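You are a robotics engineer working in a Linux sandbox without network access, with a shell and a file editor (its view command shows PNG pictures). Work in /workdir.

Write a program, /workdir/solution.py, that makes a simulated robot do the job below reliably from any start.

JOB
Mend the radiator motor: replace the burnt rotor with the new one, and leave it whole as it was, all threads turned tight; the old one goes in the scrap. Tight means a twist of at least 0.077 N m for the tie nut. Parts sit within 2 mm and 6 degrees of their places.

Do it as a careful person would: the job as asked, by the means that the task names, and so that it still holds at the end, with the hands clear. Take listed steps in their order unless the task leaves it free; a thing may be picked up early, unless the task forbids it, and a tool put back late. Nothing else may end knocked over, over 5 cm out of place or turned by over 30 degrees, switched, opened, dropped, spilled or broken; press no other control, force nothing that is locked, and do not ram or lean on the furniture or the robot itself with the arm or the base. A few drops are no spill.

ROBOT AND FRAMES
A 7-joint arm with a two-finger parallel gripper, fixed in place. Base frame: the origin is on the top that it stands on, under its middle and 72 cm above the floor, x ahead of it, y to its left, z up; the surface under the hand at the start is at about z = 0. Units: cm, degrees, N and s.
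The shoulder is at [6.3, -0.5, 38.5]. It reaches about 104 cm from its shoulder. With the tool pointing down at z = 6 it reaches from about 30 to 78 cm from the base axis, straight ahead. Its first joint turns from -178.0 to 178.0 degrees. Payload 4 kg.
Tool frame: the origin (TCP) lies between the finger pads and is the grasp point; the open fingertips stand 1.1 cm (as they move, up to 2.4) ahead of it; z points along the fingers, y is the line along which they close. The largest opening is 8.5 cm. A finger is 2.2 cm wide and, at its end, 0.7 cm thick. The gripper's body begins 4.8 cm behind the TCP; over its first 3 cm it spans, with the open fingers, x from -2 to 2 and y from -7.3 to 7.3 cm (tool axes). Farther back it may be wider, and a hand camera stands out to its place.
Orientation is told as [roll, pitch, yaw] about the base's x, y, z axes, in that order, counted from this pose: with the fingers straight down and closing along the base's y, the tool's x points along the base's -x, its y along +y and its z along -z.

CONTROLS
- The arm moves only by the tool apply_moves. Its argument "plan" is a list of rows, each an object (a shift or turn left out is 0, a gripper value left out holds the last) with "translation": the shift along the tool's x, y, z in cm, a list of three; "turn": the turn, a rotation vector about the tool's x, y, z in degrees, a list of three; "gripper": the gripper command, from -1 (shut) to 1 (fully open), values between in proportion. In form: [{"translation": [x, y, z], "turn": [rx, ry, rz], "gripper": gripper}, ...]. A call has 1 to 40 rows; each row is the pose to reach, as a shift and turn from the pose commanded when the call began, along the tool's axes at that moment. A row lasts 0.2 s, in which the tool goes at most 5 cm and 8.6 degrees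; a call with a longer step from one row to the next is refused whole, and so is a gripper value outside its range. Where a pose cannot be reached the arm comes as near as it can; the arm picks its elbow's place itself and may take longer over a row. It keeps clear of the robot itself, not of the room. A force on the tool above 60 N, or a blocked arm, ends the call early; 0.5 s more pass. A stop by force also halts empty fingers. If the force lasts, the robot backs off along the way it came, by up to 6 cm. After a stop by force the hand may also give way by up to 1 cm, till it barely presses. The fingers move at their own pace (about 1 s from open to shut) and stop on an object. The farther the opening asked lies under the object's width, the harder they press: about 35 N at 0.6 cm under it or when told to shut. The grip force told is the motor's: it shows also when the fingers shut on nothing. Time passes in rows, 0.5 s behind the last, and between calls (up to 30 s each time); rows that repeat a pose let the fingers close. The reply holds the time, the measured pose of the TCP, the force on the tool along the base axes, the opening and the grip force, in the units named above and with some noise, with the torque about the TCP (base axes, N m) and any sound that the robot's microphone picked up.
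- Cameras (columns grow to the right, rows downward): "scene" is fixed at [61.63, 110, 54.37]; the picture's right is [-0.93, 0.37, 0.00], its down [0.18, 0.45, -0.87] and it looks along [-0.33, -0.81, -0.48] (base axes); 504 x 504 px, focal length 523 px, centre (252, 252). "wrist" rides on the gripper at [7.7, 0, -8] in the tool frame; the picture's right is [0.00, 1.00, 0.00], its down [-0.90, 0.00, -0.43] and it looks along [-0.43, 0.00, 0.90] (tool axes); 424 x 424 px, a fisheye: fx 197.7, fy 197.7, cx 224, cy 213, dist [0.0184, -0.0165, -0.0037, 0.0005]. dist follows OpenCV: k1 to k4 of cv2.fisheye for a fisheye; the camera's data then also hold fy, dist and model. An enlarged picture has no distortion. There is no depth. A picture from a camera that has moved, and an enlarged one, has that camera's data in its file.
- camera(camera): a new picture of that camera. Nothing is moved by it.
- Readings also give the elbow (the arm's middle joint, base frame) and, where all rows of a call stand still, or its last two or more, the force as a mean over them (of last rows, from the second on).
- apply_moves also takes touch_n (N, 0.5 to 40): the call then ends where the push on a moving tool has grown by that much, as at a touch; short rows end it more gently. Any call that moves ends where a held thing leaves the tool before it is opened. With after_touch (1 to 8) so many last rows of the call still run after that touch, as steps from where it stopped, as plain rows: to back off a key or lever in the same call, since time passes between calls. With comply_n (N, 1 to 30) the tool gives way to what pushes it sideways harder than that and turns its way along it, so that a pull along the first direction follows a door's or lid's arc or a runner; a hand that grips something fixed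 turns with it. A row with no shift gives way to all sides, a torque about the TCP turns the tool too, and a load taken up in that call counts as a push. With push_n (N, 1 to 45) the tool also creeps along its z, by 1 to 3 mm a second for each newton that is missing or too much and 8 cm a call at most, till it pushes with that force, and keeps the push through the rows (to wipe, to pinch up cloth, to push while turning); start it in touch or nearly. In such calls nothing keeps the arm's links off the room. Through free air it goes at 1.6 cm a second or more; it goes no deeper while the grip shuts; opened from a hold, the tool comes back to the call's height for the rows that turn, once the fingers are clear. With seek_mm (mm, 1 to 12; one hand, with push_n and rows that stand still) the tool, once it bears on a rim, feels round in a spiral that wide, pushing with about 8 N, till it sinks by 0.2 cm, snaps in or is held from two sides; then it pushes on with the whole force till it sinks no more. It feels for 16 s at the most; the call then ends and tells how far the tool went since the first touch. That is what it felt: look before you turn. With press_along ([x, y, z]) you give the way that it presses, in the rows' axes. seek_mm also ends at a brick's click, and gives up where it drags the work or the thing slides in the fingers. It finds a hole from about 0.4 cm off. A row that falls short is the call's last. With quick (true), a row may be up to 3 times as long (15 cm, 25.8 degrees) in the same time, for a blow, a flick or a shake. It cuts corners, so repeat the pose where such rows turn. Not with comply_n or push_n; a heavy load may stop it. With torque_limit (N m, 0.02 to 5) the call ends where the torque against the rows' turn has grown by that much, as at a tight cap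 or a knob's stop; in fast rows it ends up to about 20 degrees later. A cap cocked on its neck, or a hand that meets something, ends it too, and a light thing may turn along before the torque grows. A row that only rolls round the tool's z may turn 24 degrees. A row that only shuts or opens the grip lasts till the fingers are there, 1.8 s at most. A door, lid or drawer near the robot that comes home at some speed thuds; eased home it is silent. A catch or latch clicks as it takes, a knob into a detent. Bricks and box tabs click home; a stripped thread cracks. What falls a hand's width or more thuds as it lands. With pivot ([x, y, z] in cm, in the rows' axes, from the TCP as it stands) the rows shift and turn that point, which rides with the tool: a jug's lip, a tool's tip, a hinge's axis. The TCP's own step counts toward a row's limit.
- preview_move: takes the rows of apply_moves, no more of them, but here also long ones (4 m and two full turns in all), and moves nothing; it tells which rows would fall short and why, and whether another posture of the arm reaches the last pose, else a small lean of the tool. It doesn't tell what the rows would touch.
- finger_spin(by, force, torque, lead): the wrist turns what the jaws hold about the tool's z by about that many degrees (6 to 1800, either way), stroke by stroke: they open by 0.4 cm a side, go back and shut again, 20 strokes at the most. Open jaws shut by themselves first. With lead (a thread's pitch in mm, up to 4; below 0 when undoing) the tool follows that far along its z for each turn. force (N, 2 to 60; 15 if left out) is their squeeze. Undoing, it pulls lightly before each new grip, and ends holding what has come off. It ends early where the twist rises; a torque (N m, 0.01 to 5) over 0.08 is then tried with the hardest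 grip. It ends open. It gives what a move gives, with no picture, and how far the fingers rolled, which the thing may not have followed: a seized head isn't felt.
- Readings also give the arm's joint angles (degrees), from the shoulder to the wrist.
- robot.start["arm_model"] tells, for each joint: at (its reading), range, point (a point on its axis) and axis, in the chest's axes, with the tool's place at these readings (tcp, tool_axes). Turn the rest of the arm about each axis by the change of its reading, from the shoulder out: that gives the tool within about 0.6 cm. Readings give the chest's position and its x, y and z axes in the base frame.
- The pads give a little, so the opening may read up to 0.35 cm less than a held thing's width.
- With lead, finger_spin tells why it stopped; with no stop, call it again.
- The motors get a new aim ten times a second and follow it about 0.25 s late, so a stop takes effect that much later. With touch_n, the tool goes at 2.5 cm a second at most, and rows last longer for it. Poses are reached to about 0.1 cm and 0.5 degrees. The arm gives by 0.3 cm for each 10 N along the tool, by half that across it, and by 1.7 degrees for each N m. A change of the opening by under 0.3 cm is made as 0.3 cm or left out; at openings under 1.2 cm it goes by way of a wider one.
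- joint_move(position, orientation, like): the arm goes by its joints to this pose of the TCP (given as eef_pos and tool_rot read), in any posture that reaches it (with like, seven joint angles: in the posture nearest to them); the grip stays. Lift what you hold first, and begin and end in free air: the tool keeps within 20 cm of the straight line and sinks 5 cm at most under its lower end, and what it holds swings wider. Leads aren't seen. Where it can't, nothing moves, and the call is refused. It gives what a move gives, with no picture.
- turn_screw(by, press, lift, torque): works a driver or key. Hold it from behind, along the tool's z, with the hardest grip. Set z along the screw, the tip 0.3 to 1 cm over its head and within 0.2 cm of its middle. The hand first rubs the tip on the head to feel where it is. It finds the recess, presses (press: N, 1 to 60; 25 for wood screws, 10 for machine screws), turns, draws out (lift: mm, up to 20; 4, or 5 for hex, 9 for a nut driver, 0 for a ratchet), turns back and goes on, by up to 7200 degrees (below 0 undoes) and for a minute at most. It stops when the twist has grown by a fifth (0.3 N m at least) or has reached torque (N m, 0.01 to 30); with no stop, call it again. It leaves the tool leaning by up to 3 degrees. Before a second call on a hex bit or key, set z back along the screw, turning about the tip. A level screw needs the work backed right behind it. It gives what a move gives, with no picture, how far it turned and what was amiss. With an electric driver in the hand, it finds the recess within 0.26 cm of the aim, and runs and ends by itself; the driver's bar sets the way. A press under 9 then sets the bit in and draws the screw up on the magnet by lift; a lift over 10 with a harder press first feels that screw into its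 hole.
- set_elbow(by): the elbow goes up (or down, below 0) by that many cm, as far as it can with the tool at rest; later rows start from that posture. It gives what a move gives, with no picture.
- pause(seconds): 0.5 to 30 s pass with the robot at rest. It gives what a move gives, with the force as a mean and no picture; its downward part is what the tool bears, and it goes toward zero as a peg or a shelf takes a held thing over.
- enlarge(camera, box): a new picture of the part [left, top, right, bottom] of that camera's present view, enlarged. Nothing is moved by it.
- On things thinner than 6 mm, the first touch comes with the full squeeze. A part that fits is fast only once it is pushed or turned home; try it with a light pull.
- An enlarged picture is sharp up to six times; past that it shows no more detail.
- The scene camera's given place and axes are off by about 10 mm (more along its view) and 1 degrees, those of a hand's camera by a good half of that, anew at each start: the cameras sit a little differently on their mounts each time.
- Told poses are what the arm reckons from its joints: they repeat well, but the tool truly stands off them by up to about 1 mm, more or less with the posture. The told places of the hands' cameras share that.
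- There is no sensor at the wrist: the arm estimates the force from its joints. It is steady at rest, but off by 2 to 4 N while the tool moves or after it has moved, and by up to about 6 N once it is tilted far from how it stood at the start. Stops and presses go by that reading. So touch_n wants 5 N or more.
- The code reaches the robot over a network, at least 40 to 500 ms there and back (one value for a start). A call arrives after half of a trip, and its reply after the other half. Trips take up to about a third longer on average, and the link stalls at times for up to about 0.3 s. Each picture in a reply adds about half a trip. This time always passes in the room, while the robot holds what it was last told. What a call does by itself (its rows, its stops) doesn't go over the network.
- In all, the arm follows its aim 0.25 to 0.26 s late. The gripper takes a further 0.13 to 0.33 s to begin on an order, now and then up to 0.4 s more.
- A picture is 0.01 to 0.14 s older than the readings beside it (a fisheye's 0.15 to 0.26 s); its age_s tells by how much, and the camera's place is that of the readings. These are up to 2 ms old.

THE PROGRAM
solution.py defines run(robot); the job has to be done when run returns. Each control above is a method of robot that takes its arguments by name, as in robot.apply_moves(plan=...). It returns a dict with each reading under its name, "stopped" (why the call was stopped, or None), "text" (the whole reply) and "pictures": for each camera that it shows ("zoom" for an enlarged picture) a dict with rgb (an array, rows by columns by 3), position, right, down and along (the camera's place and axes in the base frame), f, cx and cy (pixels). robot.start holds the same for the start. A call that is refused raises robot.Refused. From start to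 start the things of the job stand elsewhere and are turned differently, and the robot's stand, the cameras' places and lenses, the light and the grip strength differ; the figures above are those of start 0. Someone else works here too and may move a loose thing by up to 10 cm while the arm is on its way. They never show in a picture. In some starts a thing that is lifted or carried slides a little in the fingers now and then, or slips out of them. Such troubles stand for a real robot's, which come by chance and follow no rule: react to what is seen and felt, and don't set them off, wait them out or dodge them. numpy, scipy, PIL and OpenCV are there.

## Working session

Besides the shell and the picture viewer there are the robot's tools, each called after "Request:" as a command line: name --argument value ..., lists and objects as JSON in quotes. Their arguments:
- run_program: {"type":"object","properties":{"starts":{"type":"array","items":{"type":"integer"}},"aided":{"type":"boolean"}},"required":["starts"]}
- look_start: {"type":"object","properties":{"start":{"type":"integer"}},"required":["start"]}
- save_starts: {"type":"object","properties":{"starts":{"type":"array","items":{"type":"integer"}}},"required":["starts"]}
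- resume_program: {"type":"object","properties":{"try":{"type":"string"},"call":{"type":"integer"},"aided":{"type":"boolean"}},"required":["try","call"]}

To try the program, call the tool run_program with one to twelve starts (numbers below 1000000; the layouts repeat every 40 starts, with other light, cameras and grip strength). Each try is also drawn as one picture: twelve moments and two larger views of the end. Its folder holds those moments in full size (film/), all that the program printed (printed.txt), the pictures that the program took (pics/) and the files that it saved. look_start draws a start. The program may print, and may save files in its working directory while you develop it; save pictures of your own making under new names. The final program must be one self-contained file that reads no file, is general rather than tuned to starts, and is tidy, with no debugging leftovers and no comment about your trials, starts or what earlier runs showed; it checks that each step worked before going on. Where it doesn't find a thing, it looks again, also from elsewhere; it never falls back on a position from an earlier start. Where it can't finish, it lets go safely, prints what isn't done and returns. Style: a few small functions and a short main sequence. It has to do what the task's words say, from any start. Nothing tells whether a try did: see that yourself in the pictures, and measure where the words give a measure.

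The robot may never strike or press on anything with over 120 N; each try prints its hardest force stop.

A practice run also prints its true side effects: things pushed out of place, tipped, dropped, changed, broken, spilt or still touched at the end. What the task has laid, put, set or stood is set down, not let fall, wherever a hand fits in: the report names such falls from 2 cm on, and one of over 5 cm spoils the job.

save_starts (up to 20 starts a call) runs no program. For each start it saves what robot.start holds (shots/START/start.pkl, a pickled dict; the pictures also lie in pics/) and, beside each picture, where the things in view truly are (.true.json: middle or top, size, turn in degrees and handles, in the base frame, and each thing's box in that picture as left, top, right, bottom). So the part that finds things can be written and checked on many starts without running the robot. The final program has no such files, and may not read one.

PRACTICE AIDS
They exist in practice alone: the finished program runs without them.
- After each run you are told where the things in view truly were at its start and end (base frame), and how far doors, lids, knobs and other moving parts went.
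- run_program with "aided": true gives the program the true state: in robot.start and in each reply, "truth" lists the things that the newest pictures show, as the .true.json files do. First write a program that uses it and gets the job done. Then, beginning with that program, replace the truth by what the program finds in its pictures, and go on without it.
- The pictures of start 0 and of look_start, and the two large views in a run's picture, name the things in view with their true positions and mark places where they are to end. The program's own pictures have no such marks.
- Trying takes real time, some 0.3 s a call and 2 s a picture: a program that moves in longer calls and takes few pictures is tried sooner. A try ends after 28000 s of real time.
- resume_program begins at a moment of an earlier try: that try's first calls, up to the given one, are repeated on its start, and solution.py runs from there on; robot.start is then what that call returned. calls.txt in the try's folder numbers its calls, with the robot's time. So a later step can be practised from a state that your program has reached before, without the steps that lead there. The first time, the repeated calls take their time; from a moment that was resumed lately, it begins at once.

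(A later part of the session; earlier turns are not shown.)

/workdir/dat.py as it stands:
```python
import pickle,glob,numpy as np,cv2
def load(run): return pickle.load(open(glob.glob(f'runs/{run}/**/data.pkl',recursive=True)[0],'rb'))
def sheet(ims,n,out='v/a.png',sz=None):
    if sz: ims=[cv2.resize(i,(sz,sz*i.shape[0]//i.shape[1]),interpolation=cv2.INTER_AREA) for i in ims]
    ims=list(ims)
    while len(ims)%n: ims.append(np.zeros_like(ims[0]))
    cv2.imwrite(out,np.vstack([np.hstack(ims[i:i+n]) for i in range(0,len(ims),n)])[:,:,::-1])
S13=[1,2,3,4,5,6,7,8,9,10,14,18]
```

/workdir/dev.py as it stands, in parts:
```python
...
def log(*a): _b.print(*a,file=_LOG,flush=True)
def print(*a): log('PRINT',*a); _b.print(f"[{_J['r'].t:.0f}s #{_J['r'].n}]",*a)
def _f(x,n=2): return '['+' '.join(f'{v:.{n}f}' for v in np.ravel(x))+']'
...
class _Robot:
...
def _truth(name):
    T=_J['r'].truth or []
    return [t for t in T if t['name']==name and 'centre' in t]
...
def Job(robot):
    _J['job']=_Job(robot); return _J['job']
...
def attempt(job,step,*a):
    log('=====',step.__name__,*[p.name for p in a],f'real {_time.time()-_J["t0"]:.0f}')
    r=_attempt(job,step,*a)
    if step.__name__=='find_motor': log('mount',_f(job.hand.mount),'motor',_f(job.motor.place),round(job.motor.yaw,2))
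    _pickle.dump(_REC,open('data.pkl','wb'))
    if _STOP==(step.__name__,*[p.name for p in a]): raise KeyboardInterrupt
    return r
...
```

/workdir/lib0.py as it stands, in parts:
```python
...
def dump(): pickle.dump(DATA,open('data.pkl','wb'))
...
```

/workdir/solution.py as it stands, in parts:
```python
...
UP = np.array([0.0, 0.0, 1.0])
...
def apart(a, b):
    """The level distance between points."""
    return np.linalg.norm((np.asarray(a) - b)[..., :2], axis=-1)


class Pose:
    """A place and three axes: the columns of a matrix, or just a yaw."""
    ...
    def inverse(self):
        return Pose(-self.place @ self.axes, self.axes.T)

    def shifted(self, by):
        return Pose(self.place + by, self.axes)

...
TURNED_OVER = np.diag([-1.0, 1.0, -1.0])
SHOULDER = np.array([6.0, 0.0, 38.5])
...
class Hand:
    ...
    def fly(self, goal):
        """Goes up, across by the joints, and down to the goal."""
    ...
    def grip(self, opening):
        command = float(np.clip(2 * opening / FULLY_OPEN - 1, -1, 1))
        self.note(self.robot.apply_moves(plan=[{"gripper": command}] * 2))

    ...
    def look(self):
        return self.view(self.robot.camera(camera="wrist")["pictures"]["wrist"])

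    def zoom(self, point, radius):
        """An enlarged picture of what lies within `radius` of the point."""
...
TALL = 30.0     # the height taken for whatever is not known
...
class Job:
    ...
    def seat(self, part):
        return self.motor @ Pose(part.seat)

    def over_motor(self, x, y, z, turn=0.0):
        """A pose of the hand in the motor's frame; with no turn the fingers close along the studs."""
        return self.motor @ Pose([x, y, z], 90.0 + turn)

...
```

View /workdir/v/a.png

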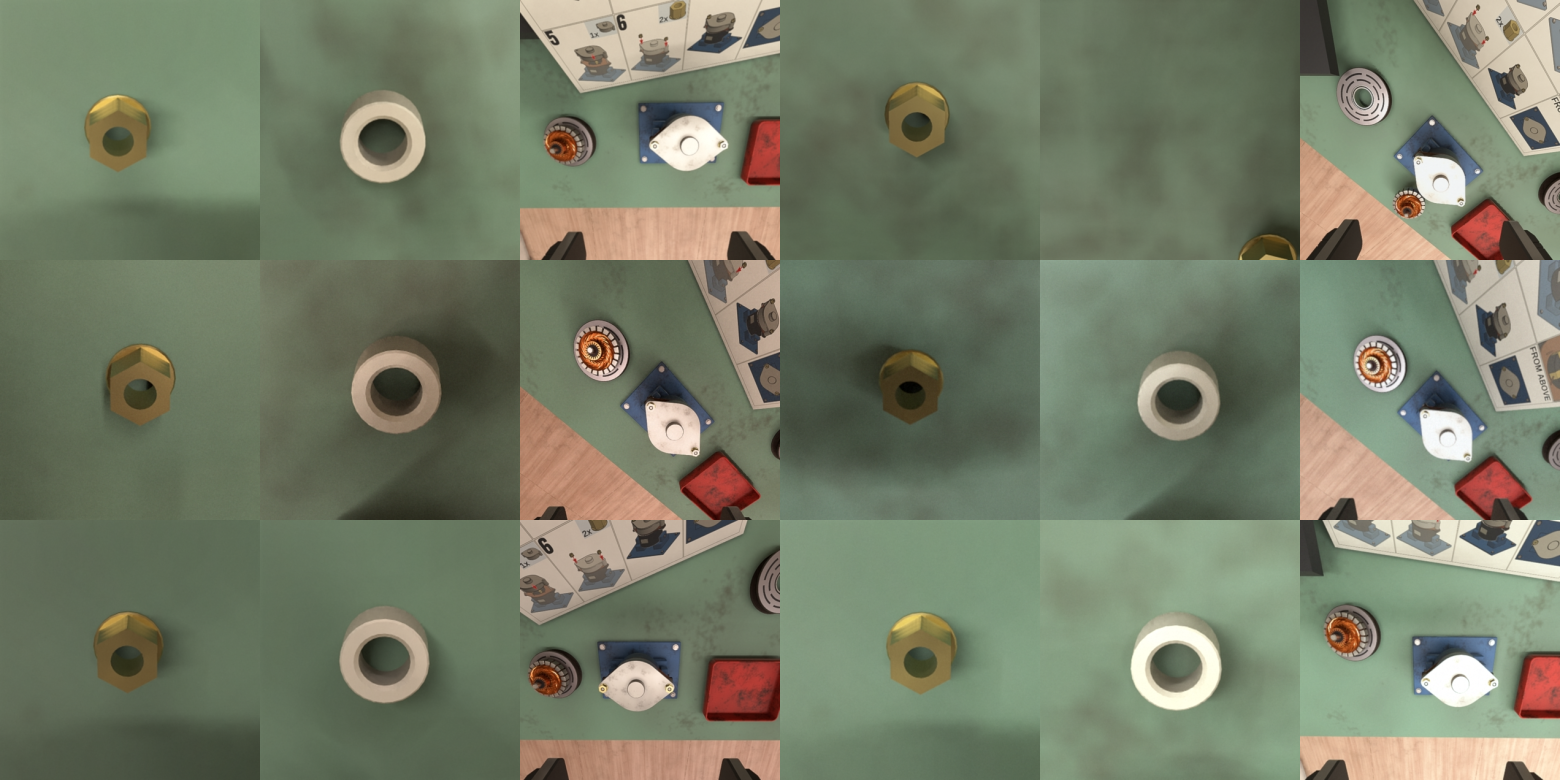

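```bash
cd /workdir && python -c "
import cv2,numpy as np,glob
from dat import sheet
ims=[cv2.imread(glob.glob(f)[0])[:,:,::-1] for f in ['runs/016_start4/film/08_*','runs/016_start31/film/11_*']]
print([i.shape for i in ims])
sheet(ims,2)
"
```

```text
[(400, 640, 3), (400, 640, 3)]
```

View /workdir/v/a.png

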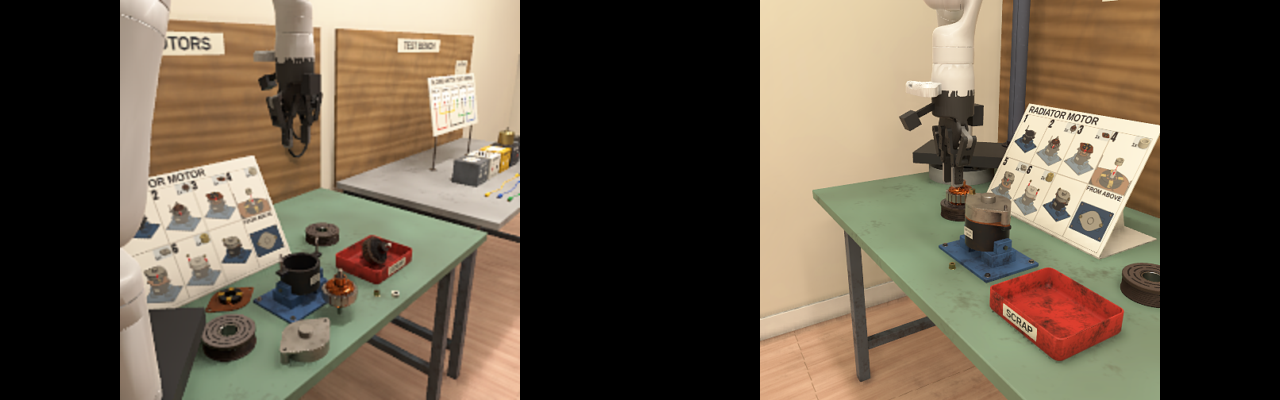

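```bash
cd /workdir && cp -r src src_016 && cat > devdrop.py <<'E'

# ---- practice only: let the held part fall at a random moment of a carry
import random as _random
_rng=_random.Random(int(_time.time()*1000)%100000)
_DROP={'left':None}
class _Dropper:
    def __init__(s,r): s.r=r; s.start=r.start; s.Refused=r.Refused
    def __getattr__(s,name): return getattr(s.r,name)
    def _armed(s): return _DROP['left'] is not None and 'job' in _J and _J['job'].hand.part is not None
    def _done(s):
        _DROP['left']=None
        s.r.apply_moves(plan=[{}]*4)
        r=dict(s.r.apply_moves(plan=[{'gripper':-1.0}]*2)); r['stopped']='the held thing left the tool (practice drop)'; return r
    def _open(s): return float(np.clip(2*(_J['job'].hand.part.width+1.5)/8.5-1,-1,1))
    def apply_moves(s,plan,**k):
        if not s._armed() or 'translation' not in plan[0] or 'push_n' in k: return s.r.apply_moves(plan=plan,**k)
        T=0.2*len(plan)
        if _DROP['left']>T: _DROP['left']-=T; return s.r.apply_moves(plan=plan,**k)
        i=int(_DROP['left']/0.2); plan=[dict(p) for p in plan[:i+2]]
        for p in plan[i:]: p['gripper']=s._open()
        s.r.apply_moves(plan=plan); return s._done()
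    def joint_move(s,position,orientation,like):
        if not s._armed(): return s.r.joint_move(position=position,orientation=orientation,like=like)
        T=3.0
        if _DROP['left']>T: _DROP['left']-=T; return s.r.joint_move(position=position,orientation=orientation,like=like)
        h=_J['job'].hand; way=(np.array(position)-h.aim.place)*_DROP['left']/T; n=max(2,int(np.linalg.norm(way)/1.6))
        sh=TURNED_OVER@(way@h.aim.axes); plan=[{'translation':(sh*(i+1)/n).tolist()} for i in range(n+1)]
        for p in plan[-2:]: p['gripper']=s._open()
        s.r.apply_moves(plan=plan); return s._done()
_TN={'first tie nut':'tie nut','second tie nut':'tie nut','spacer':'white spacer'}
def _true_of(job,part,avoid=()):
    T=[t for t in _truth(_TN.get(part.name,part.name)) if all(np.linalg.norm(np.array(t['centre'])-a)>0.5 for a in avoid)]
    return T[0] if T else None
E
cat > devexp.py <<'E'
def _run(robot):
    job=Job(robot); attempt(job,find_motor); hand=job.hand; n1,n2=job.parts[:2]
    for part,step,lo,hi in [(n1,park,.2,4.5),(n2,park,.2,4.5),(job.parts[2],park,1.5,6.5),(job.parts[3],park,.5,6),(job.parts[4],park,1.5,6.5),(job.parts[5],scrap,4,9),(job.parts[6],fit,1,6)]:
        _DROP['left']=_rng.uniform(lo,hi); log('=====',part.name,_DROP)
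        try: step(job,part); _b.print(part.name,'no drop'); continue
        except (Trouble,robot.Refused) as e:
            if 'left the fingers' not in str(e): _b.print(part.name,e); return
        at=job.motor.inverse()@hand.pose.place
        hand.grip(part.width+1.6); hand.fly(job.over_motor(0,0,38)); hand.look(); _REC[-1]['lost']=part.name
        t=_true_of(job,part,[job.seat(n2)@(UP*.5)] if part is n1 else [n1.pose@(UP*.5)] if part is n2 and n1.pose else [])
        if t is None: _b.print(part.name,'at',_f(at,0),'not seen'); part.pose=None; continue
        c=np.array(t['centre']); m=job.motor.inverse()@c
        _b.print(part.name[:6],'at',_f(at,0),'->',_f(m,1),'tilt',t['tilt'])
        hand.zoom(c,9+part.radius); _REC[-1]['lost']=part.name; _REC[-1]['true']=t
        part.pose=Pose(c,t['yaw']).shifted(-UP*part.height/2)
        if apart(c,SHOULDER)<68 and apart(c,SHOULDER)>25 and m[1]*np.sign((job.motor.inverse()@job.survey.points[job.survey.heights==TALL].mean(0))[1])<9:
            for dx,dy in((0,0),(-4,-6)):
                try: hand.fly(job.over_motor(m[0]+dx,m[1]+dy*0+ (2 if dx==0 else 5),21)); hand.zoom(c,2.0+part.radius*1.3); _REC[-1]['lost']=part.name; _REC[-1]['true']=t
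                except (Trouble,robot.Refused) as e: log('skip',e)
        _pickle.dump(_REC,open('data.pkl','wb'))
        if m[2]>5 and part.radius>2 or (m[2]>5 and part not in(n1,n2)):
            try: attempt(job,step,part)
            except (Trouble,robot.Refused) as e: return
def run(robot):
    _J['r']=_Robot(_Dropper(robot)); _J['t0']=_time.time()
    try: _run(_J['r'])
    except Exception: log(_tb.format_exc()); _b.print(_tb.format_exc()[-300:])
    finally: _pickle.dump(_REC,open('data.pkl','wb')); log('real',_time.time()-_J['t0'])
def print(*a): log('PRINT',*a)
FOUND=0.55
E
cat src/[a-z]_*.py dev.py devdrop.py devexp.py > solution.py && python -c "import solution" && rm -f log.txt
```

```text
(no output)
```

Request:
run_program --starts '[1,3,5,6,8,10,13,14,16,17,18,19]' --aided true

```text
start 1: the program ran to its end; ended at 964 s after 302 calls; force stops 0; side effects: none; picture: runs/017_start1/film.png
truly, at the start (base frame, cm): new rotor middle [28.0, 29.0, 5.5], turned 125.0 degrees; brush plate middle [28.0, 54.0, 10.1], turned 90.0 degrees; end cover middle [28.0, 54.0, 11.7], turned 90.0 degrees; tie nut middle [28.0, 48.3, 12.8], turned 90.0 degrees; tie nut middle [28.0, 59.7, 12.8], turned 90.0 degrees; scrap top [32.0, 78.0, 0.4], turned 90.0 degrees; old pulley middle [28.0, 29.0, 1.7], turned 125.0 degrees; leaflet middle [-8.7, 44.2, 13.3], turned 92.0 degrees
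truly, at the end (base frame, cm): new rotor middle [28.1, 54.0, 7.1], turned 69.0 degrees; brush plate middle [35.9, 39.3, 1.4], turned 85.0 degrees; white spacer middle [40.5, 53.6, 0.5], turned 87.0 degrees; end cover middle [15.2, 40.3, 2.1], turned 90.0 degrees; tie nut middle [36.9, 44.2, 0.5], turned -108.0 degrees; tie nut middle [34.0, 56.8, 1.3], turned 114.0 degrees; burnt rotor middle [29.4, 74.4, 4.0], turned 107.0 degrees; scrap top [31.6, 77.9, 0.4], turned 89.0 degrees; old pulley middle [28.0, 29.0, 1.7], turned 125.0 degrees; scrap tray middle [31.6, 77.9, 2.0], turned 89.0 degrees; old pulley middle [11.0, 81.0, 1.7], turned 90.0 degrees; leaflet middle [-8.7, 44.2, 13.3], turned 92.0 degrees
first  at [2 -8 20] -> [2.9 -5.9 1.3] tilt 0
second at [-2 -8 20] -> [-9.7 -8.8 0.5] tilt 180
end co at [-14 13 10] -> [-13.7 12.9 2.1] tilt 0
spacer at [0 -0 20] -> [0.0 0.1 11.3] tilt 0
brush  at [-15 -9 20] -> [-14.6 -7.8 1.4] tilt 6
burnt  at [22 -1 13] -> [20.5 -1.2 4.0] tilt 53
new ro at [-25 -0 14] -> [-25.0 0.2 5.5] tilt 0

start 3: the program ran to its end; ended at 765 s after 248 calls; force stops 0; side effects: fm burnt was dropped, not set down; picture: runs/017_start3/film.png
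truly, at the start (base frame, cm): new rotor middle [72.7, 22.2, 5.5], turned -173.0 degrees; brush plate middle [51.0, 23.0, 10.1], turned 180.0 degrees; end cover middle [51.0, 23.0, 11.7], turned 180.0 degrees; tie nut middle [56.7, 23.0, 12.8], turned 180.0 degrees; tie nut middle [45.3, 23.0, 12.8], turned 180.0 degrees; scrap top [27.0, 27.0, 0.4], turned 180.0 degrees; scrap tray middle [27.0, 27.0, 2.0], turned 180.0 degrees; old pulley middle [24.0, 6.0, 1.7], turned 180.0 degrees; leaflet middle [56.4, -4.3, 13.3], turned 171.0 degrees; old pulley middle [72.7, 22.2, 1.7], turned -173.0 degrees
truly, at the end (base frame, cm): new rotor middle [54.1, 6.2, 3.8], turned -164.0 degrees; brush plate middle [60.9, 35.3, 0.8], turned -179.0 degrees; white spacer middle [44.0, 32.6, 0.5], turned 180.0 degrees; end cover middle [69.8, 11.4, 2.1], turned -178.0 degrees; tie nut middle [47.7, 35.5, 0.5], turned 69.0 degrees; tie nut middle [78.3, 3.7, 0.6], turned -145.0 degrees; burnt rotor middle [22.8, 29.8, 4.0], turned -32.0 degrees; scrap top [26.8, 27.8, 0.4], turned 180.0 degrees; old pulley middle [72.7, 22.2, 1.7], turned -173.0 degrees; leaflet middle [56.4, -7.4, 13.3], turned 175.0 degrees; scrap tray middle [26.8, 27.8, 2.0], turned 180.0 degrees
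first  at [6 0 20] -> [5.9 0.1 13.4] tilt 0
second at [3 -12 8] -> [3.4 -12.4 0.5] tilt 0
end co at [-15 12 23] -> [-18.6 11.7 2.1] tilt 0
spacer at [8 -10 20] -> [7.2 -9.5 0.5] tilt 0
brush  at [-10 -12 10] -> [-9.8 -12.2 0.8] tilt 0
burnt  at [25 -8 17] -> [28.4 -6.8 4.0] tilt 53
new ro at [0 5 24] -> [-2.9 16.9 3.8] tilt 90

start 5: the program ran to its end; ended at 916 s after 274 calls; force stops 0; side effects: none; picture: runs/017_start5/film.png
truly, at the start (base frame, cm): new rotor middle [36.4, 13.8, 5.5], turned 79.0 degrees; brush plate middle [50.9, 25.5, 10.1], turned 45.0 degrees; end cover middle [50.9, 25.5, 11.7], turned 45.0 degrees; tie nut middle [46.9, 21.4, 12.8], turned 45.0 degrees; tie nut middle [54.9, 29.5, 12.8], turned 45.0 degrees; scrap top [70.7, 39.6, 0.4], turned 45.0 degrees; leaflet middle [20.6, 43.9, 13.3], turned 41.0 degrees; old pulley middle [36.4, 13.8, 1.7], turned 79.0 degrees; old pulley middle [58.0, 56.6, 1.7], turned 45.0 degrees; scrap tray middle [70.7, 39.6, 2.0], turned 45.0 degrees
truly, at the end (base frame, cm): new rotor middle [27.0, 31.1, 3.6], turned -124.0 degrees; brush plate middle [34.5, 35.4, 0.8], turned 81.0 degrees; white spacer middle [60.3, 15.5, 0.5], turned 41.0 degrees; end cover middle [48.4, 8.5, 2.1], turned 51.0 degrees; tie nut middle [44.1, 16.5, 0.6], turned -1.0 degrees; tie nut middle [58.1, 20.1, 0.5], turned 88.0 degrees; burnt rotor middle [69.5, 33.6, 4.3], turned -168.0 degrees; scrap top [70.6, 38.9, 0.4], turned 45.0 degrees; old pulley middle [36.4, 13.8, 1.7], turned 79.0 degrees; scrap tray middle [70.6, 38.9, 2.0], turned 45.0 degrees
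first  at [1 -10 20] -> [1.3 -8.9 0.5] tilt 0
second at [-1 -5 20] -> [-1.9 -3.7 13.0] tilt 90
end co at [-15 -10 23] -> [-13.8 -10.3 2.1] tilt 0
spacer at [-0 -0 20] -> [-0.0 0.0 11.3] tilt 0
brush  at [2 4 20] -> [-7.9 19.6 0.8] tilt 0
burnt  at [21 -7 15] -> [18.9 -7.4 4.3] tilt 84
new ro at [0 5 28] -> [-13.0 20.8 3.6] tilt 126

start 6: the program ran to its end; ended at 753 s after 250 calls; force stops 0; side effects: fm cover on the floor; fm nut0 on the floor; fm burnt was dropped, not set down; fm armature was dropped, not set down; fm cover was dropped, not set down; fm brushes was dropped, not set down; picture: runs/017_start6/film.png
truly, at the start (base frame, cm): new rotor middle [36.7, -9.4, 5.5], turned -20.0 degrees; brush plate middle [54.0, -18.0, 10.1], turned 0.0 degrees; end cover middle [54.0, -18.0, 11.7], turned 0.0 degrees; tie nut middle [48.3, -18.0, 12.8], turned 0.0 degrees; tie nut middle [59.7, -18.0, 12.8], turned 0.0 degrees; scrap top [78.0, -22.0, 0.4], turned 0.0 degrees; leaflet middle [42.0, 9.8, 13.3], turned -3.0 degrees; old pulley middle [36.7, -9.4, 1.7], turned -20.0 degrees
truly, at the end (base frame, cm): new rotor middle [70.7, -2.1, 3.6], turned 108.0 degrees; brush plate middle [41.8, -31.0, 0.8], turned -58.0 degrees; white spacer middle [53.7, -30.5, 0.5], turned 8.0 degrees; end cover middle [-20.1, -71.8, -69.9], turned -94.0 degrees; burnt rotor middle [90.6, -27.1, 3.9], turned -59.0 degrees; scrap top [77.7, -22.0, 0.4], turned -1.0 degrees; old pulley middle [36.7, -9.4, 1.7], turned -20.0 degrees; leaflet middle [41.8, 11.4, 13.3], turned 1.0 degrees; scrap tray middle [77.7, -22.0, 2.0], turned -1.0 degrees
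first  at [2 -8 20] -> [14.8 -8.3 0.5] tilt 0
second at [-1 -12 20] -> [13.3 -87.4 -71.4] tilt 90
end co at [-7 -5 23] -> [-74.1 -53.8 -69.9] tilt 0
spacer at [0 0 16] -> [0.0 0.1 11.3] tilt 0
brush  at [-7 -5 20] -> [-12.2 -13.0 0.8] tilt 180
burnt  at [19 -4 28] -> [36.6 -9.1 3.9] tilt 82
new ro at [-9 7 28] -> [16.8 15.9 3.6] tilt 126

start 8: the program ran to its end; ended at 755 s after 414 calls; force stops 0; side effects: none; picture: runs/017_start8/film.png
truly, at the start (base frame, cm): new rotor middle [41.8, -3.9, 5.5], turned 81.0 degrees; brush plate middle [50.9, 18.4, 10.1], turned 45.0 degrees; end cover middle [50.9, 18.4, 11.7], turned 45.0 degrees; tie nut middle [46.9, 14.4, 12.8], turned 45.0 degrees; tie nut middle [54.9, 22.4, 12.8], turned 45.0 degrees; scrap top [70.7, 32.5, 0.4], turned 45.0 degrees; leaflet middle [29.3, 31.3, 13.3], turned 60.0 degrees; old pulley middle [58.0, 49.5, 1.7], turned 45.0 degrees; scrap tray middle [70.7, 32.5, 2.0], turned 45.0 degrees
truly, at the end (base frame, cm): new rotor middle [41.8, -3.9, 5.5], turned 81.0 degrees; brush plate middle [50.9, 18.5, 10.1], turned 45.0 degrees; white spacer middle [50.9, 18.4, 11.3], turned 46.0 degrees; end cover middle [46.7, 12.9, 9.4], turned 129.0 degrees; tie nut middle [57.9, 14.4, 0.5], turned -156.0 degrees; tie nut middle [67.7, 11.3, 0.5], turned -165.0 degrees; burnt rotor middle [50.9, 18.4, 7.1], turned 45.0 degrees; scrap top [70.7, 32.5, 0.4], turned 45.0 degrees; leaflet middle [26.5, 32.8, 13.3], turned 66.0 degrees; old pulley middle [58.0, 49.5, 1.7], turned 45.0 degrees; scrap tray middle [70.7, 32.5, 2.0], turned 45.0 degrees
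first  at [3 -10 19] -> [6.8 -16.9 0.5] tilt 0
second at [3 -9 20] -> [2.0 -7.8 0.5] tilt 0
end co at [-7 1 23] -> [-6.9 -0.9 9.4] tilt 70

start 10: the program ran to its end; ended at 774 s after 214 calls; force stops 0; side effects: fm burnt is still touched; picture: runs/017_start10/film.png
truly, at the start (base frame, cm): new rotor middle [34.0, 9.6, 5.5], turned 54.0 degrees; brush plate middle [58.0, 18.4, 10.1], turned 45.0 degrees; end cover middle [58.0, 18.4, 11.7], turned 45.0 degrees; tie nut middle [54.0, 14.4, 12.8], turned 45.0 degrees; tie nut middle [62.0, 22.4, 12.8], turned 45.0 degrees; scrap top [77.8, 32.5, 0.4], turned 45.0 degrees; leaflet middle [38.6, 49.6, 13.3], turned 43.0 degrees; old pulley middle [34.0, 9.6, 1.7], turned 54.0 degrees
truly, at the end (base frame, cm): new rotor middle [34.0, 9.6, 5.5], turned 54.0 degrees; brush plate middle [43.1, 30.0, 0.8], turned 88.0 degrees; white spacer middle [66.6, 9.3, 0.5], turned 46.0 degrees; end cover middle [54.5, -0.9, 2.1], turned 45.0 degrees; tie nut middle [59.0, 12.2, 1.3], turned 73.0 degrees; tie nut middle [67.3, 3.3, 0.6], turned -92.0 degrees; burnt rotor middle [57.9, 18.3, 23.0], turned 45.0 degrees; scrap top [77.8, 32.5, 0.4], turned 45.0 degrees; old pulley middle [34.0, 9.6, 1.7], turned 54.0 degrees; scrap tray middle [77.8, 32.5, 2.0], turned 45.0 degrees; leaflet middle [38.6, 49.6, 13.3], turned 43.0 degrees; old pulley middle [65.1, 49.5, 1.7], turned 45.0 degrees
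first  at [4 -4 20] -> [-4.0 -17.2 0.6] tilt 90
second at [-3 -6 20] -> [-3.6 -5.1 1.3] tilt 0
end co at [-16 -11 10] -> [-16.1 -11.1 2.1] tilt 0
spacer at [-0 -12 8] -> [-0.3 -12.5 0.5] tilt 0
brush  at [-2 19 15] -> [-2.3 18.8 0.8] tilt 0
burnt rotor it found no way there; nothing moved

start 13: the program ran to its end; ended at 743 s after 233 calls; force stops 4, the hardest at 76 N; side effects: fm brushes is still touched; picture: runs/017_start13/film.png
truly, at the start (base frame, cm): new rotor middle [70.5, 11.0, 5.5], turned 161.0 degrees; brush plate middle [51.0, 23.0, 10.1], turned 180.0 degrees; end cover middle [51.0, 23.0, 11.7], turned 180.0 degrees; tie nut middle [56.7, 23.0, 12.8], turned 180.0 degrees; tie nut middle [45.3, 23.0, 12.8], turned 180.0 degrees; scrap top [27.0, 27.0, 0.4], turned 180.0 degrees
truly, at the end (base frame, cm): new rotor middle [70.5, 11.0, 5.5], turned 161.0 degrees; brush plate middle [50.9, 23.0, 10.0], turned 180.0 degrees; white spacer middle [51.2, 22.9, 12.6], turned 167.0 degrees; end cover middle [38.2, 7.7, 2.1], turned -135.0 degrees; tie nut middle [54.7, 28.2, 1.3], turned -166.0 degrees; tie nut middle [36.5, 6.1, 3.3], turned -14.0 degrees; burnt rotor middle [51.0, 23.0, 7.1], turned 180.0 degrees; scrap top [27.0, 27.0, 0.4], turned 180.0 degrees; old pulley middle [70.5, 11.0, 1.7], turned 161.0 degrees; scrap tray middle [27.0, 27.0, 2.0], turned 180.0 degrees; old pulley middle [24.0, 6.0, 1.7], turned 180.0 degrees; leaflet middle [47.3, -12.3, 13.3], turned -178.0 degrees
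first  at [6 0 20] -> [3.6 0.4 12.9] tilt 180
second at [-3 -6 20] -> [-3.5 -5.2 1.3] tilt 0
end co at [13 15 10] -> [12.9 15.3 2.1] tilt 0
spacer at [0 -0 20] -> [-0.2 -0.1 12.6] tilt 45

start 14: the program ran to its end; ended at 664 s after 204 calls; force stops 0; side effects: fm burnt is still touched; picture: runs/017_start14/film.png
truly, at the start (base frame, cm): new rotor middle [34.7, 23.3, 5.5], turned 65.0 degrees; brush plate middle [33.0, 44.0, 10.1], turned 90.0 degrees; end cover middle [33.0, 44.0, 11.7], turned 90.0 degrees; tie nut middle [33.0, 38.3, 12.8], turned 90.0 degrees; tie nut middle [33.0, 49.7, 12.8], turned 90.0 degrees; scrap top [37.0, 68.0, 0.4], turned 90.0 degrees; old pulley middle [34.7, 23.3, 1.7], turned 65.0 degrees
truly, at the end (base frame, cm): new rotor middle [34.7, 23.3, 5.5], turned 65.0 degrees; brush plate middle [19.5, 45.2, 0.8], turned 91.0 degrees; white spacer middle [39.6, 28.6, 0.5], turned 107.0 degrees; end cover middle [21.9, 27.8, 2.1], turned 90.0 degrees; tie nut middle [48.3, 48.9, 0.6], turned 133.0 degrees; tie nut middle [45.5, 43.5, 0.5], turned -150.0 degrees; burnt rotor middle [33.0, 43.9, 23.0], turned 90.0 degrees; scrap top [37.0, 68.0, 0.4], turned 90.0 degrees; old pulley middle [34.7, 23.3, 1.7], turned 65.0 degrees; scrap tray middle [37.0, 68.0, 2.0], turned 90.0 degrees; old pulley middle [16.0, 71.0, 1.7], turned 90.0 degrees; leaflet middle [-5.0, 44.8, 13.3], turned 87.0 degrees
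first  at [-0 -12 8] -> [-0.3 -12.5 0.5] tilt 0
second at [4 -10 20] -> [5.1 -15.3 0.6] tilt 90
end co at [-13 12 23] -> [-16.0 11.1 2.1] tilt 0
spacer at [-1 -1 20] -> [-15.2 -6.6 0.5] tilt 0
brush  at [1 14 20] -> [1.3 13.5 0.8] tilt 0
burnt rotor it found no way there; nothing moved

start 16: the program ran to its end; ended at 669 s after 207 calls; force stops 0; side effects: fm burnt is still touched; picture: runs/017_start16/film.png
truly, at the start (base frame, cm): new rotor middle [74.4, 16.9, 5.5], turned -150.0 degrees; brush plate middle [51.0, 23.0, 10.1], turned 180.0 degrees; end cover middle [51.0, 23.0, 11.7], turned 180.0 degrees; tie nut middle [56.7, 23.0, 12.8], turned 180.0 degrees; tie nut middle [45.3, 23.0, 12.8], turned 180.0 degrees; scrap top [27.0, 27.0, 0.4], turned 180.0 degrees; scrap tray middle [27.0, 27.0, 2.0], turned 180.0 degrees; old pulley middle [74.4, 16.9, 1.7], turned -150.0 degrees; old pulley middle [24.0, 6.0, 1.7], turned 180.0 degrees
truly, at the end (base frame, cm): new rotor middle [74.4, 16.9, 5.5], turned -150.0 degrees; brush plate middle [62.1, 10.7, 0.8], turned -180.0 degrees; white spacer middle [50.6, 31.8, 1.0], turned -14.0 degrees; end cover middle [38.4, 16.6, 2.4], turned -152.0 degrees; tie nut middle [37.5, 30.0, 0.5], turned -2.0 degrees; tie nut middle [50.3, 33.4, 0.5], turned -151.0 degrees; burnt rotor middle [50.9, 22.9, 23.0], turned 180.0 degrees; scrap top [27.0, 27.0, 0.4], turned -180.0 degrees; old pulley middle [74.4, 16.9, 1.7], turned -150.0 degrees; scrap tray middle [27.0, 27.0, 2.0], turned -180.0 degrees; leaflet middle [59.4, -12.2, 13.3], turned -177.0 degrees; old pulley middle [24.0, 6.0, 1.7], turned 180.0 degrees
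first  at [0 -11 20] -> [0.7 -10.5 0.5] tilt 0
second at [-6 -0 20] -> [-5.7 -0.1 13.4] tilt 0
end co at [11 15 23] -> [12.6 6.3 2.4] tilt 161
spacer at [-4 -9 20] -> [0.4 -8.9 1.0] tilt 138
brush  at [-11 12 20] -> [-11.1 12.2 0.8] tilt 0
burnt rotor it found no way there; nothing moved

start 17: the program ran to its end; ended at 933 s after 454 calls; force stops 0; side effects: none; picture: runs/017_start17/film.png
truly, at the start (base frame, cm): new rotor middle [33.4, 26.1, 5.5], turned 107.0 degrees; brush plate middle [28.0, 49.0, 10.1], turned 90.0 degrees; end cover middle [28.0, 49.0, 11.7], turned 90.0 degrees; tie nut middle [28.0, 43.3, 12.8], turned 90.0 degrees; tie nut middle [28.0, 54.7, 12.8], turned 90.0 degrees; scrap top [32.0, 73.0, 0.4], turned 90.0 degrees; old pulley middle [33.4, 26.1, 1.7], turned 107.0 degrees
truly, at the end (base frame, cm): new rotor middle [33.4, 26.1, 5.5], turned 107.0 degrees; brush plate middle [26.8, 49.0, 12.6], turned 96.0 degrees; white spacer middle [37.9, 54.1, 0.5], turned 90.0 degrees; end cover middle [14.4, 36.1, 2.1], turned 79.0 degrees; tie nut middle [38.3, 48.7, 0.5], turned 119.0 degrees; tie nut middle [46.4, 51.1, 0.5], turned 110.0 degrees; burnt rotor middle [28.0, 49.0, 7.1], turned 90.0 degrees; scrap top [32.0, 73.0, 0.4], turned 90.0 degrees; leaflet middle [2.0, 46.7, 13.3], turned 82.0 degrees; old pulley middle [11.0, 76.0, 1.7], turned 90.0 degrees; scrap tray middle [32.0, 73.0, 2.0], turned 90.0 degrees
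first  at [4 -4 20] -> [2.2 -18.3 0.5] tilt 0
second at [0 -11 20] -> [-0.2 -10.2 0.5] tilt 0
end co at [-14 9 23] -> [-12.8 13.7 2.1] tilt 180
spacer at [5 -10 20] -> [5.2 -9.8 0.5] tilt 0
brush  at [-0 0 20] -> [0.1 1.3 12.6] tilt 51

start 18: the program ran to its end; ended at 805 s after 276 calls; force stops 0; side effects: fm cover on the floor; fm cover was dropped, not set down; fm brushes was dropped, not set down; picture: runs/017_start18/film.png
truly, at the start (base frame, cm): new rotor middle [24.3, 35.8, 5.5], turned 72.0 degrees; brush plate middle [23.0, 54.0, 10.1], turned 90.0 degrees; end cover middle [23.0, 54.0, 11.7], turned 90.0 degrees; tie nut middle [23.0, 48.3, 12.8], turned 90.0 degrees; tie nut middle [23.0, 59.7, 12.8], turned 90.0 degrees; scrap top [27.0, 78.0, 0.4], turned 90.0 degrees; old pulley middle [24.3, 35.8, 1.7], turned 72.0 degrees
truly, at the end (base frame, cm): new rotor middle [23.0, 54.0, 7.1], turned 10.0 degrees; brush plate middle [37.2, 42.6, 0.8], turned -121.0 degrees; white spacer middle [36.6, 34.5, 0.5], turned 92.0 degrees; end cover middle [91.1, 29.1, -69.9], turned 156.0 degrees; tie nut middle [36.8, 55.1, 0.5], turned -74.0 degrees; tie nut middle [31.7, 56.3, 0.5], turned 109.0 degrees; burnt rotor middle [27.0, 73.0, 4.3], turned -180.0 degrees; scrap top [27.0, 77.4, 0.4], turned 90.0 degrees; leaflet middle [-2.0, 48.9, 13.3], turned 72.0 degrees; old pulley middle [24.2, 35.7, 1.7], turned 72.0 degrees; scrap tray middle [27.0, 77.4, 2.0], turned 90.0 degrees; old pulley middle [6.0, 81.0, 1.7], turned 90.0 degrees
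first  at [2 -8 20] -> [2.2 -8.7 0.5] tilt 0
second at [1 -14 13] -> [1.0 -13.8 0.5] tilt 0
end co at [-15 -6 23] -> [-25.0 -68.1 -69.9] tilt 0
spacer at [-6 -11 20] -> [-15.8 -11.3 0.5] tilt 180
brush  at [-7 -3 20] -> [-11.5 -14.2 0.8] tilt 180
burnt  at [20 -4 15] -> [18.9 -4.0 4.3] tilt 84
new ro at [-18 -1 14] -> [-18.4 -1.2 5.5] tilt 0

start 19: the program ran to its end; ended at 903 s after 331 calls; force stops 0; side effects: fm spacer on the floor; picture: runs/017_start19/film.png
truly, at the start (base frame, cm): new rotor middle [32.9, 18.3, 5.5], turned 59.0 degrees; brush plate middle [43.8, 32.5, 10.1], turned 45.0 degrees; end cover middle [43.8, 32.5, 11.7], turned 45.0 degrees; tie nut middle [39.8, 28.5, 12.8], turned 45.0 degrees; tie nut middle [47.9, 36.6, 12.8], turned 45.0 degrees; scrap top [63.6, 46.7, 0.4], turned 45.0 degrees; old pulley middle [32.9, 18.3, 1.7], turned 59.0 degrees
truly, at the end (base frame, cm): new rotor middle [43.8, 32.5, 7.1], turned -35.0 degrees; brush plate middle [52.4, 23.5, 0.8], turned 45.0 degrees; end cover middle [23.5, 28.7, 2.1], turned 0.0 degrees; tie nut middle [41.5, 11.6, 0.6], turned 179.0 degrees; tie nut middle [27.3, 27.3, 3.3], turned 177.0 degrees; burnt rotor middle [63.8, 44.0, 4.2], turned 132.0 degrees; scrap top [63.1, 46.1, 0.4], turned 45.0 degrees; old pulley middle [32.9, 18.3, 1.7], turned 59.0 degrees; leaflet middle [20.4, 47.5, 13.3], turned 36.0 degrees; scrap tray middle [63.1, 46.1, 2.0], turned 45.0 degrees; old pulley middle [50.9, 63.6, 1.7], turned 45.0 degrees
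first  at [4 -1 20] -> [3.9 -1.3 12.9] tilt 0
second at [-13 -12 20] -> [-16.4 -13.2 0.6] tilt 90
end co at [0 0 20] -> [0.0 -0.1 11.7] tilt 0
spacer at [-4 -5 20] -> [-19.8 -25.8 -71.5] tilt 0
brush  at [-0 0 17] -> [-0.0 -0.1 10.1] tilt 0
burnt  at [20 -4 14] -> [22.2 -6.1 4.2] tilt 90
new ro at [-18 -2 13] -> [-17.6 -2.0 5.5] tilt 0
```

```bash
cd /workdir && grep "^#" runs/017_start8/log.txt | awk '$3!="" {print}' | tail -42 | cut -c1-150 | grep -v "grip<" | head -40; grep -h "REFUSED" runs/017_*/log.txt | cut -c1-260; grep -l preview e*.py runs/*/calls.txt 2>/dev/null | head
```

```text
#210 634s joint_ fly<hover<locate m[-9.40 -0.67 19.91] y173.7 t0.1 F[-0 1 2] w8.51 q[-2 21] 
#211 635s apply_ move<fly<hover m[-9.44 -0.61 17.53] y173.7 t0.1 F[-2 0 1] w8.51 q[-1 22] 
#213 636s apply_ move<rise<fly m[-9.43 -0.69 19.88] y173.7 t0.1 F[-2 1 -0] w8.51 q[-1 22] 
#214 642s joint_ fly<take_survey<search m[0.00 0.03 38.04] y90.0 t0.1 F[-3 -1 -1] w8.51 q[1 -67] 
#215 643s apply_ move<fly<take_survey m[0.00 0.02 38.02] y90.0 t0.1 F[-3 -1 -1] w8.51 q[1 -67] 
#233 650s joint_ fly<take_survey<search m[-10.04 10.05 37.99] y90.1 t0.1 F[1 0 0] w8.51 q[-2 -76] 
#234 651s apply_ move<fly<take_survey m[-10.01 10.00 37.98] y90.0 t0.1 F[1 0 -0] w8.51 q[-2 -76] 
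#252 658s joint_ fly<take_survey<search m[10.00 10.06 37.97] y90.0 t0.1 F[-0 -2 -0] w8.51 q[1 -80] 
#253 660s apply_ move<fly<take_survey m[9.98 10.04 38.02] y90.0 t0.1 F[-1 -2 0] w8.51 q[1 -80] 
#262 665s joint_ fly<hover<locate m[11.51 24.79 19.93] y62.5 t0.1 F[-2 -2 0] w8.51 q[2 -122] 
#263 667s apply_ move<fly<hover m[11.44 24.80 10.22] y62.5 t0.1 F[-3 0 2] w8.51 q[2 -122] 
#265 669s apply_ move<rise<fly m[11.50 24.77 19.86] y62.5 t0.1 F[-2 0 -3] w8.51 q[2 -122] 
#266 672s joint_ fly<take_survey<search m[9.99 9.94 38.04] y89.9 t0.3 F[-5 2 0] w8.51 q[0 -81] 
#267 673s apply_ move<fly<take_survey m[10.00 10.00 38.00] y89.9 t0.2 F[-5 1 0] w8.51 q[0 -81] 
#279 677s apply_ grip m[10.00 10.00 38.00] y89.9 t0.2 F[-5 1 0] w8.51 q[0 -81] 
#280 678s joint_ fly<take_survey<park m[-0.03 -0.04 38.04] y89.9 t0.3 F[-2 1 -1] w8.51 q[2 -66] 
#281 680s apply_ move<fly<take_survey m[0.01 -0.02 37.99] y89.9 t0.2 F[-2 2 -2] w8.51 q[2 -67] 
#284 686s joint_ fly<hover<locate m[-9.42 -0.66 19.91] y174.0 t0.1 F[-1 1 0] w8.51 q[-1 22] 
#285 687s apply_ move<fly<hover m[-9.40 -0.66 17.49] y174.0 t0.2 F[-2 0 1] w8.51 q[-1 22] 
#287 688s apply_ move<rise<fly m[-9.40 -0.66 19.94] y173.9 t0.1 F[-2 -1 -0] w8.51 q[-1 22] 
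#288 694s joint_ fly<take_survey<search m[-0.04 -0.05 37.98] y90.2 t0.2 F[-3 1 -0] w8.51 q[2 -66] 
#289 695s apply_ move<fly<take_survey m[-0.04 -0.05 37.96] y90.3 t0.2 F[-2 1 0] w8.51 q[2 -66] 
#307 702s joint_ fly<take_survey<search m[-10.02 9.98 38.02] y90.3 t0.3 F[-0 0 -1] w8.51 q[-1 -76] 
#308 703s apply_ move<fly<take_survey m[-10.03 9.99 38.03] y90.3 t0.2 F[-0 1 -2] w8.51 q[-1 -76] 
#326 710s joint_ fly<take_survey<search m[10.04 10.02 37.97] y90.3 t0.1 F[-2 -1 1] w8.51 q[-1 -81] 
#327 712s apply_ move<fly<take_survey m[10.01 10.01 38.02] y90.3 t0.2 F[-3 -1 0] w8.51 q[-1 -81] 
#345 717s apply_ grip m[10.01 10.01 38.01] y90.3 t0.2 F[-2 -1 0] w8.51 q[-1 -81] 
#346 718s joint_ fly<take_survey<park m[-0.05 -0.00 38.03] y90.2 t0.2 F[-2 1 -1] w8.51 q[0 -67] 
#347 720s apply_ move<fly<take_survey m[-0.02 0.01 38.01] y90.2 t0.2 F[-2 1 -1] w8.51 q[0 -67] 
#350 726s joint_ fly<hover<locate m[-9.41 -0.71 19.93] y173.9 t0.1 F[-2 0 -0] w8.51 q[-2 22] 
#351 728s apply_ move<fly<hover m[-9.45 -0.64 17.48] y173.9 t0.1 F[-3 -0 1] w8.51 q[-2 21] 
#353 728s apply_ move<rise<fly m[-9.40 -0.66 19.93] y173.9 t0.0 F[-2 0 0] w8.51 q[-2 21] 
#354 734s joint_ fly<take_survey<search m[-0.01 0.02 38.03] y89.9 t0.2 F[-2 -0 -1] w8.51 q[2 -66] 
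#355 735s apply_ move<fly<take_survey m[-0.01 -0.00 38.03] y89.9 t0.2 F[-2 -0 -1] w8.51 q[2 -66] 
#373 742s joint_ fly<take_survey<search m[-10.01 10.04 38.03] y89.9 t0.3 F[-1 -0 1] w8.51 q[-1 -76] 
#374 744s apply_ move<fly<take_survey m[-9.99 10.01 38.01] y89.9 t0.2 F[-1 0 1] w8.51 q[-1 -76] 
#392 750s joint_ fly<take_survey<search m[10.03 9.99 37.96] y90.0 t0.1 F[-2 0 1] w8.51 q[-0 -81] 
#393 752s apply_ move<fly<take_survey m[10.00 9.98 38.01] y89.9 t0.1 F[-2 0 2] w8.51 q[-0 -81] 
REFUSED joint_move it found no way there; nothing moved {'position': [74.54229726895544, 29.461910505805353, 27.7], 'like': [13.121265304726201, 45.34708132052253, 0.0, 90.8482185802709, 75.2749109509499, -26.013869904639492, -54.232976929937394], 'orientation
REFUSED joint_move it found no way there; nothing moved {'position': [37.053798945263665, 63.38421596948065, 27.7], 'like': [51.106411279169606, 42.72558546341255, 0.0, 97.31555123477949, 75.34931703351049, -31.448975665065188, -48.55467119405316], 'orientatio
REFUSED joint_move it found no way there; nothing moved {'position': [22.848533785367053, 27.027450958288178, 27.7], 'like': [107.65405731028379, 27.74363093769884, 0.0, 136.6644211214664, 63.87116607495384, 60.74863454670913, -163.28442594596254], 'orientatio
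```

View /workdir/runs/017_start8/film.png

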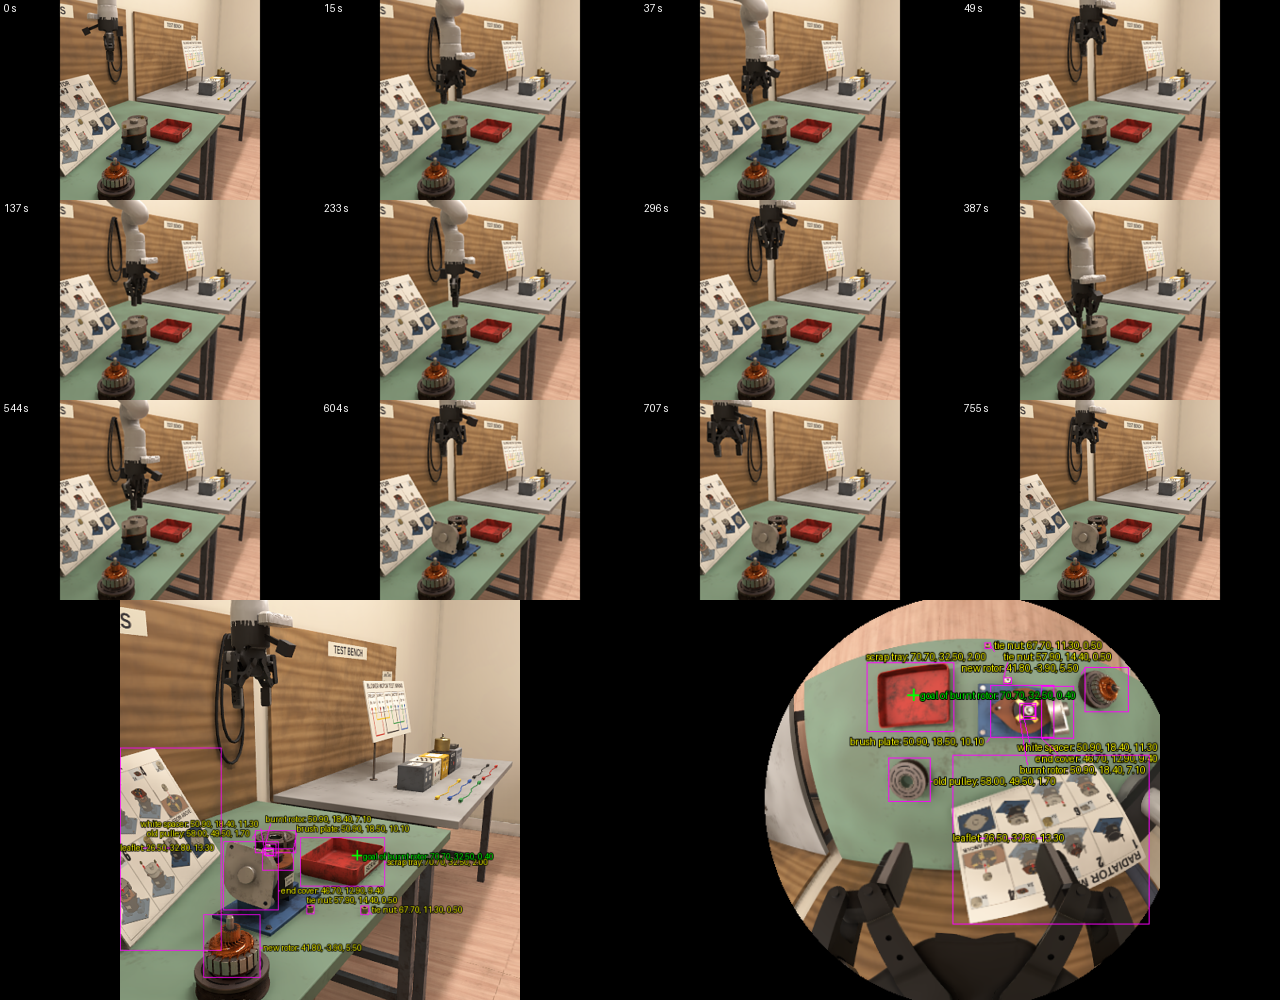

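```bash
cd /workdir && cat > solution.py <<'E'
def run(robot):
    for plan in ([{"translation":[0,0,10]},{"translation":[10,0,10],"turn":[0,50,0]}], [{"translation":[0,0,10]},{"translation":[-70,0,10],"turn":[0,0,0]}], [{"turn":[0,0,170]}],[{"turn":[0,0,-170]}], [{"translation":[25,-20,25]}]):
        r=robot.preview_move(plan=plan); print({k:v for k,v in r.items() if k!='pictures'})
    r=robot.apply_moves(plan=[{"translation":[0,0,1]}]); print(list(r.keys()), r['text'], list(r['pictures']))
E
```

```text
(no output)
```

Request:
run_program --starts '[0]' --aided true

```text
start 0: the program ran to its end; ended at 1 s after 6 calls; force stops 0; side effects: none; picture: runs/018_start0/film.png
truly, at the start (base frame, cm): new rotor middle [29.2, 14.9, 5.5], turned 69.0 degrees; brush plate middle [28.0, 39.0, 10.1], turned 90.0 degrees; end cover middle [28.0, 39.0, 11.7], turned 90.0 degrees; tie nut middle [28.0, 33.3, 12.8], turned 90.0 degrees; tie nut middle [28.0, 44.7, 12.8], turned 90.0 degrees; scrap top [32.0, 63.0, 0.4], turned 90.0 degrees; old pulley middle [29.2, 14.9, 1.7], turned 69.0 degrees
truly, at the end (base frame, cm): new rotor middle [29.2, 14.9, 5.5], turned 69.0 degrees; brush plate middle [28.0, 39.0, 10.1], turned 90.0 degrees; end cover middle [28.0, 39.0, 11.7], turned 90.0 degrees; tie nut middle [28.0, 33.3, 12.8], turned 90.0 degrees; tie nut middle [28.0, 44.7, 12.8], turned 90.0 degrees; scrap top [32.0, 63.0, 0.4], turned 90.0 degrees; old pulley middle [29.2, 14.9, 1.7], turned 69.0 degrees
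13.8]}, {'name': 'tie nut', 'centre': [28.0, 33.3, 12.8], 'size': [1.2, 1.4, 1.0], 'yaw': 90.0, 'tilt': 0, 'foot_top_z': [12.3, 13.3]}, {'name': 'tie nut', 'centre': [28.0, 44.7, 12.8], 'size': [1.2, 1.4, 1.0], 'yaw': 90.0, 'tilt': 0, 'foot_top_z': [12.3, 13.3]}, {'name': 'scrap', 'top': [32.0, 63.0, 0.4], 'size': [16.4, 13.4], 'yaw': 90.0}, {'name': 'old pulley', 'centre': [29.2, 14.9, 1.7], 'size': [10.4, 10.4, 3.3], 'yaw': 69.0, 'tilt': 0, 'foot_top_z': [0.0, 3.3]}]}
{'stopped': None, 'text': 'would fall short: row 1 (row 1: joint 4 at its end (1 is at the shoulder); short by 10.9 cm and 0.0 degrees; no clear posture reaches the last pose from here; it does with the tool turned by [-30.0, 0.0, 0.0] degrees about the base axes)', 'would fall short': 'row 1 (row 1: joint 4 at its end (1 is at the shoulder); short by 10.9 cm and 0.0 degrees; no clear posture reaches the last pose from here; it does with the tool turned by [-30.0, 0.0, 0.0] degrees about the base axes)', 'truth': [{'name': 'new rotor', 'centre': [29.2, 14.9, 5.5], 'size': [7.6, 7.6, 11.0], 'yaw': 69.0, 'tilt': 0, 'foot_top_z': [0.0, 11.0]}, {'name': 'brush plate', 'centre': [28.0, 39.0, 10.1], 'size': [13.3, 9.2, 1.6], 'yaw': 90.0, 'tilt': 0, 'foot_top_z': [9.3, 10.9]}, {'name': 'end cover', 'centre': [28.0, 39.0, 11.7], 'size': [13.3, 9.2, 4.2], 'yaw': 90.0, 'tilt': 0, 'foot_top_z': [9.6, 13.8]}, {'name': 'tie nut', 'centre': [28.0, 33.3, 12.8], 'size': [1.2, 1.4, 1.0], 'yaw': 90.0, 'tilt': 0, 'foot_top_z': [12.3, 13.3]}, {'name': 'tie nut', 'centre': [28.0, 44.7, 12.8], 'size': [1.2, 1.4, 1.0], 'yaw': 90.0, 'tilt': 0, 'foot_top_z': [12.3, 13.3]}, {'name': 'scrap', 'top': [32.0, 63.0, 0.4], 'size': [16.4, 13.4], 'yaw': 90.0}, {'name': 'old pulley', 'centre': [29.2, 14.9, 1.7], 'size': [10.4, 10.4, 3.3],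 'yaw': 69.0, 'tilt': 0, 'foot_top_z': [0.0, 3.3]}]}
['stopped', 'text', 'time', 'eef_pos', 'tool_rot', 'wrist_force', 'ft_torque', 'grip_width', 'gripper_force', 'joint angles', 'elbow', "joints allow a turn about the tool's z of", 'chest position', 'chest axes', 'truth', 'pictures'] time: 1.0
eef_pos: [37.04, 27.34, 40.66]
tool_rot: [0.0, -0.1, -0.1]
wrist_force: [-0.3, -0.4, -1.1]
ft_torque: [-0.07, -0.17, 0.05]
grip_width: 8.51
gripper_force: 0.1
joint angles: [30.0, 15.7, -14.8, 88.5, 4.1, 76.2, 134.6]
elbow: [16.0, 5.1, 79.02]
joints allow a turn about the tool's z of: [360.0, -100.0]
chest position: [-0.0, -0.0, 38.5]
chest axes: [[1.0, 0.0, 0.0], [0.0, 1.0, 0.0], [0.0, 0.0, 1.0]] []
```

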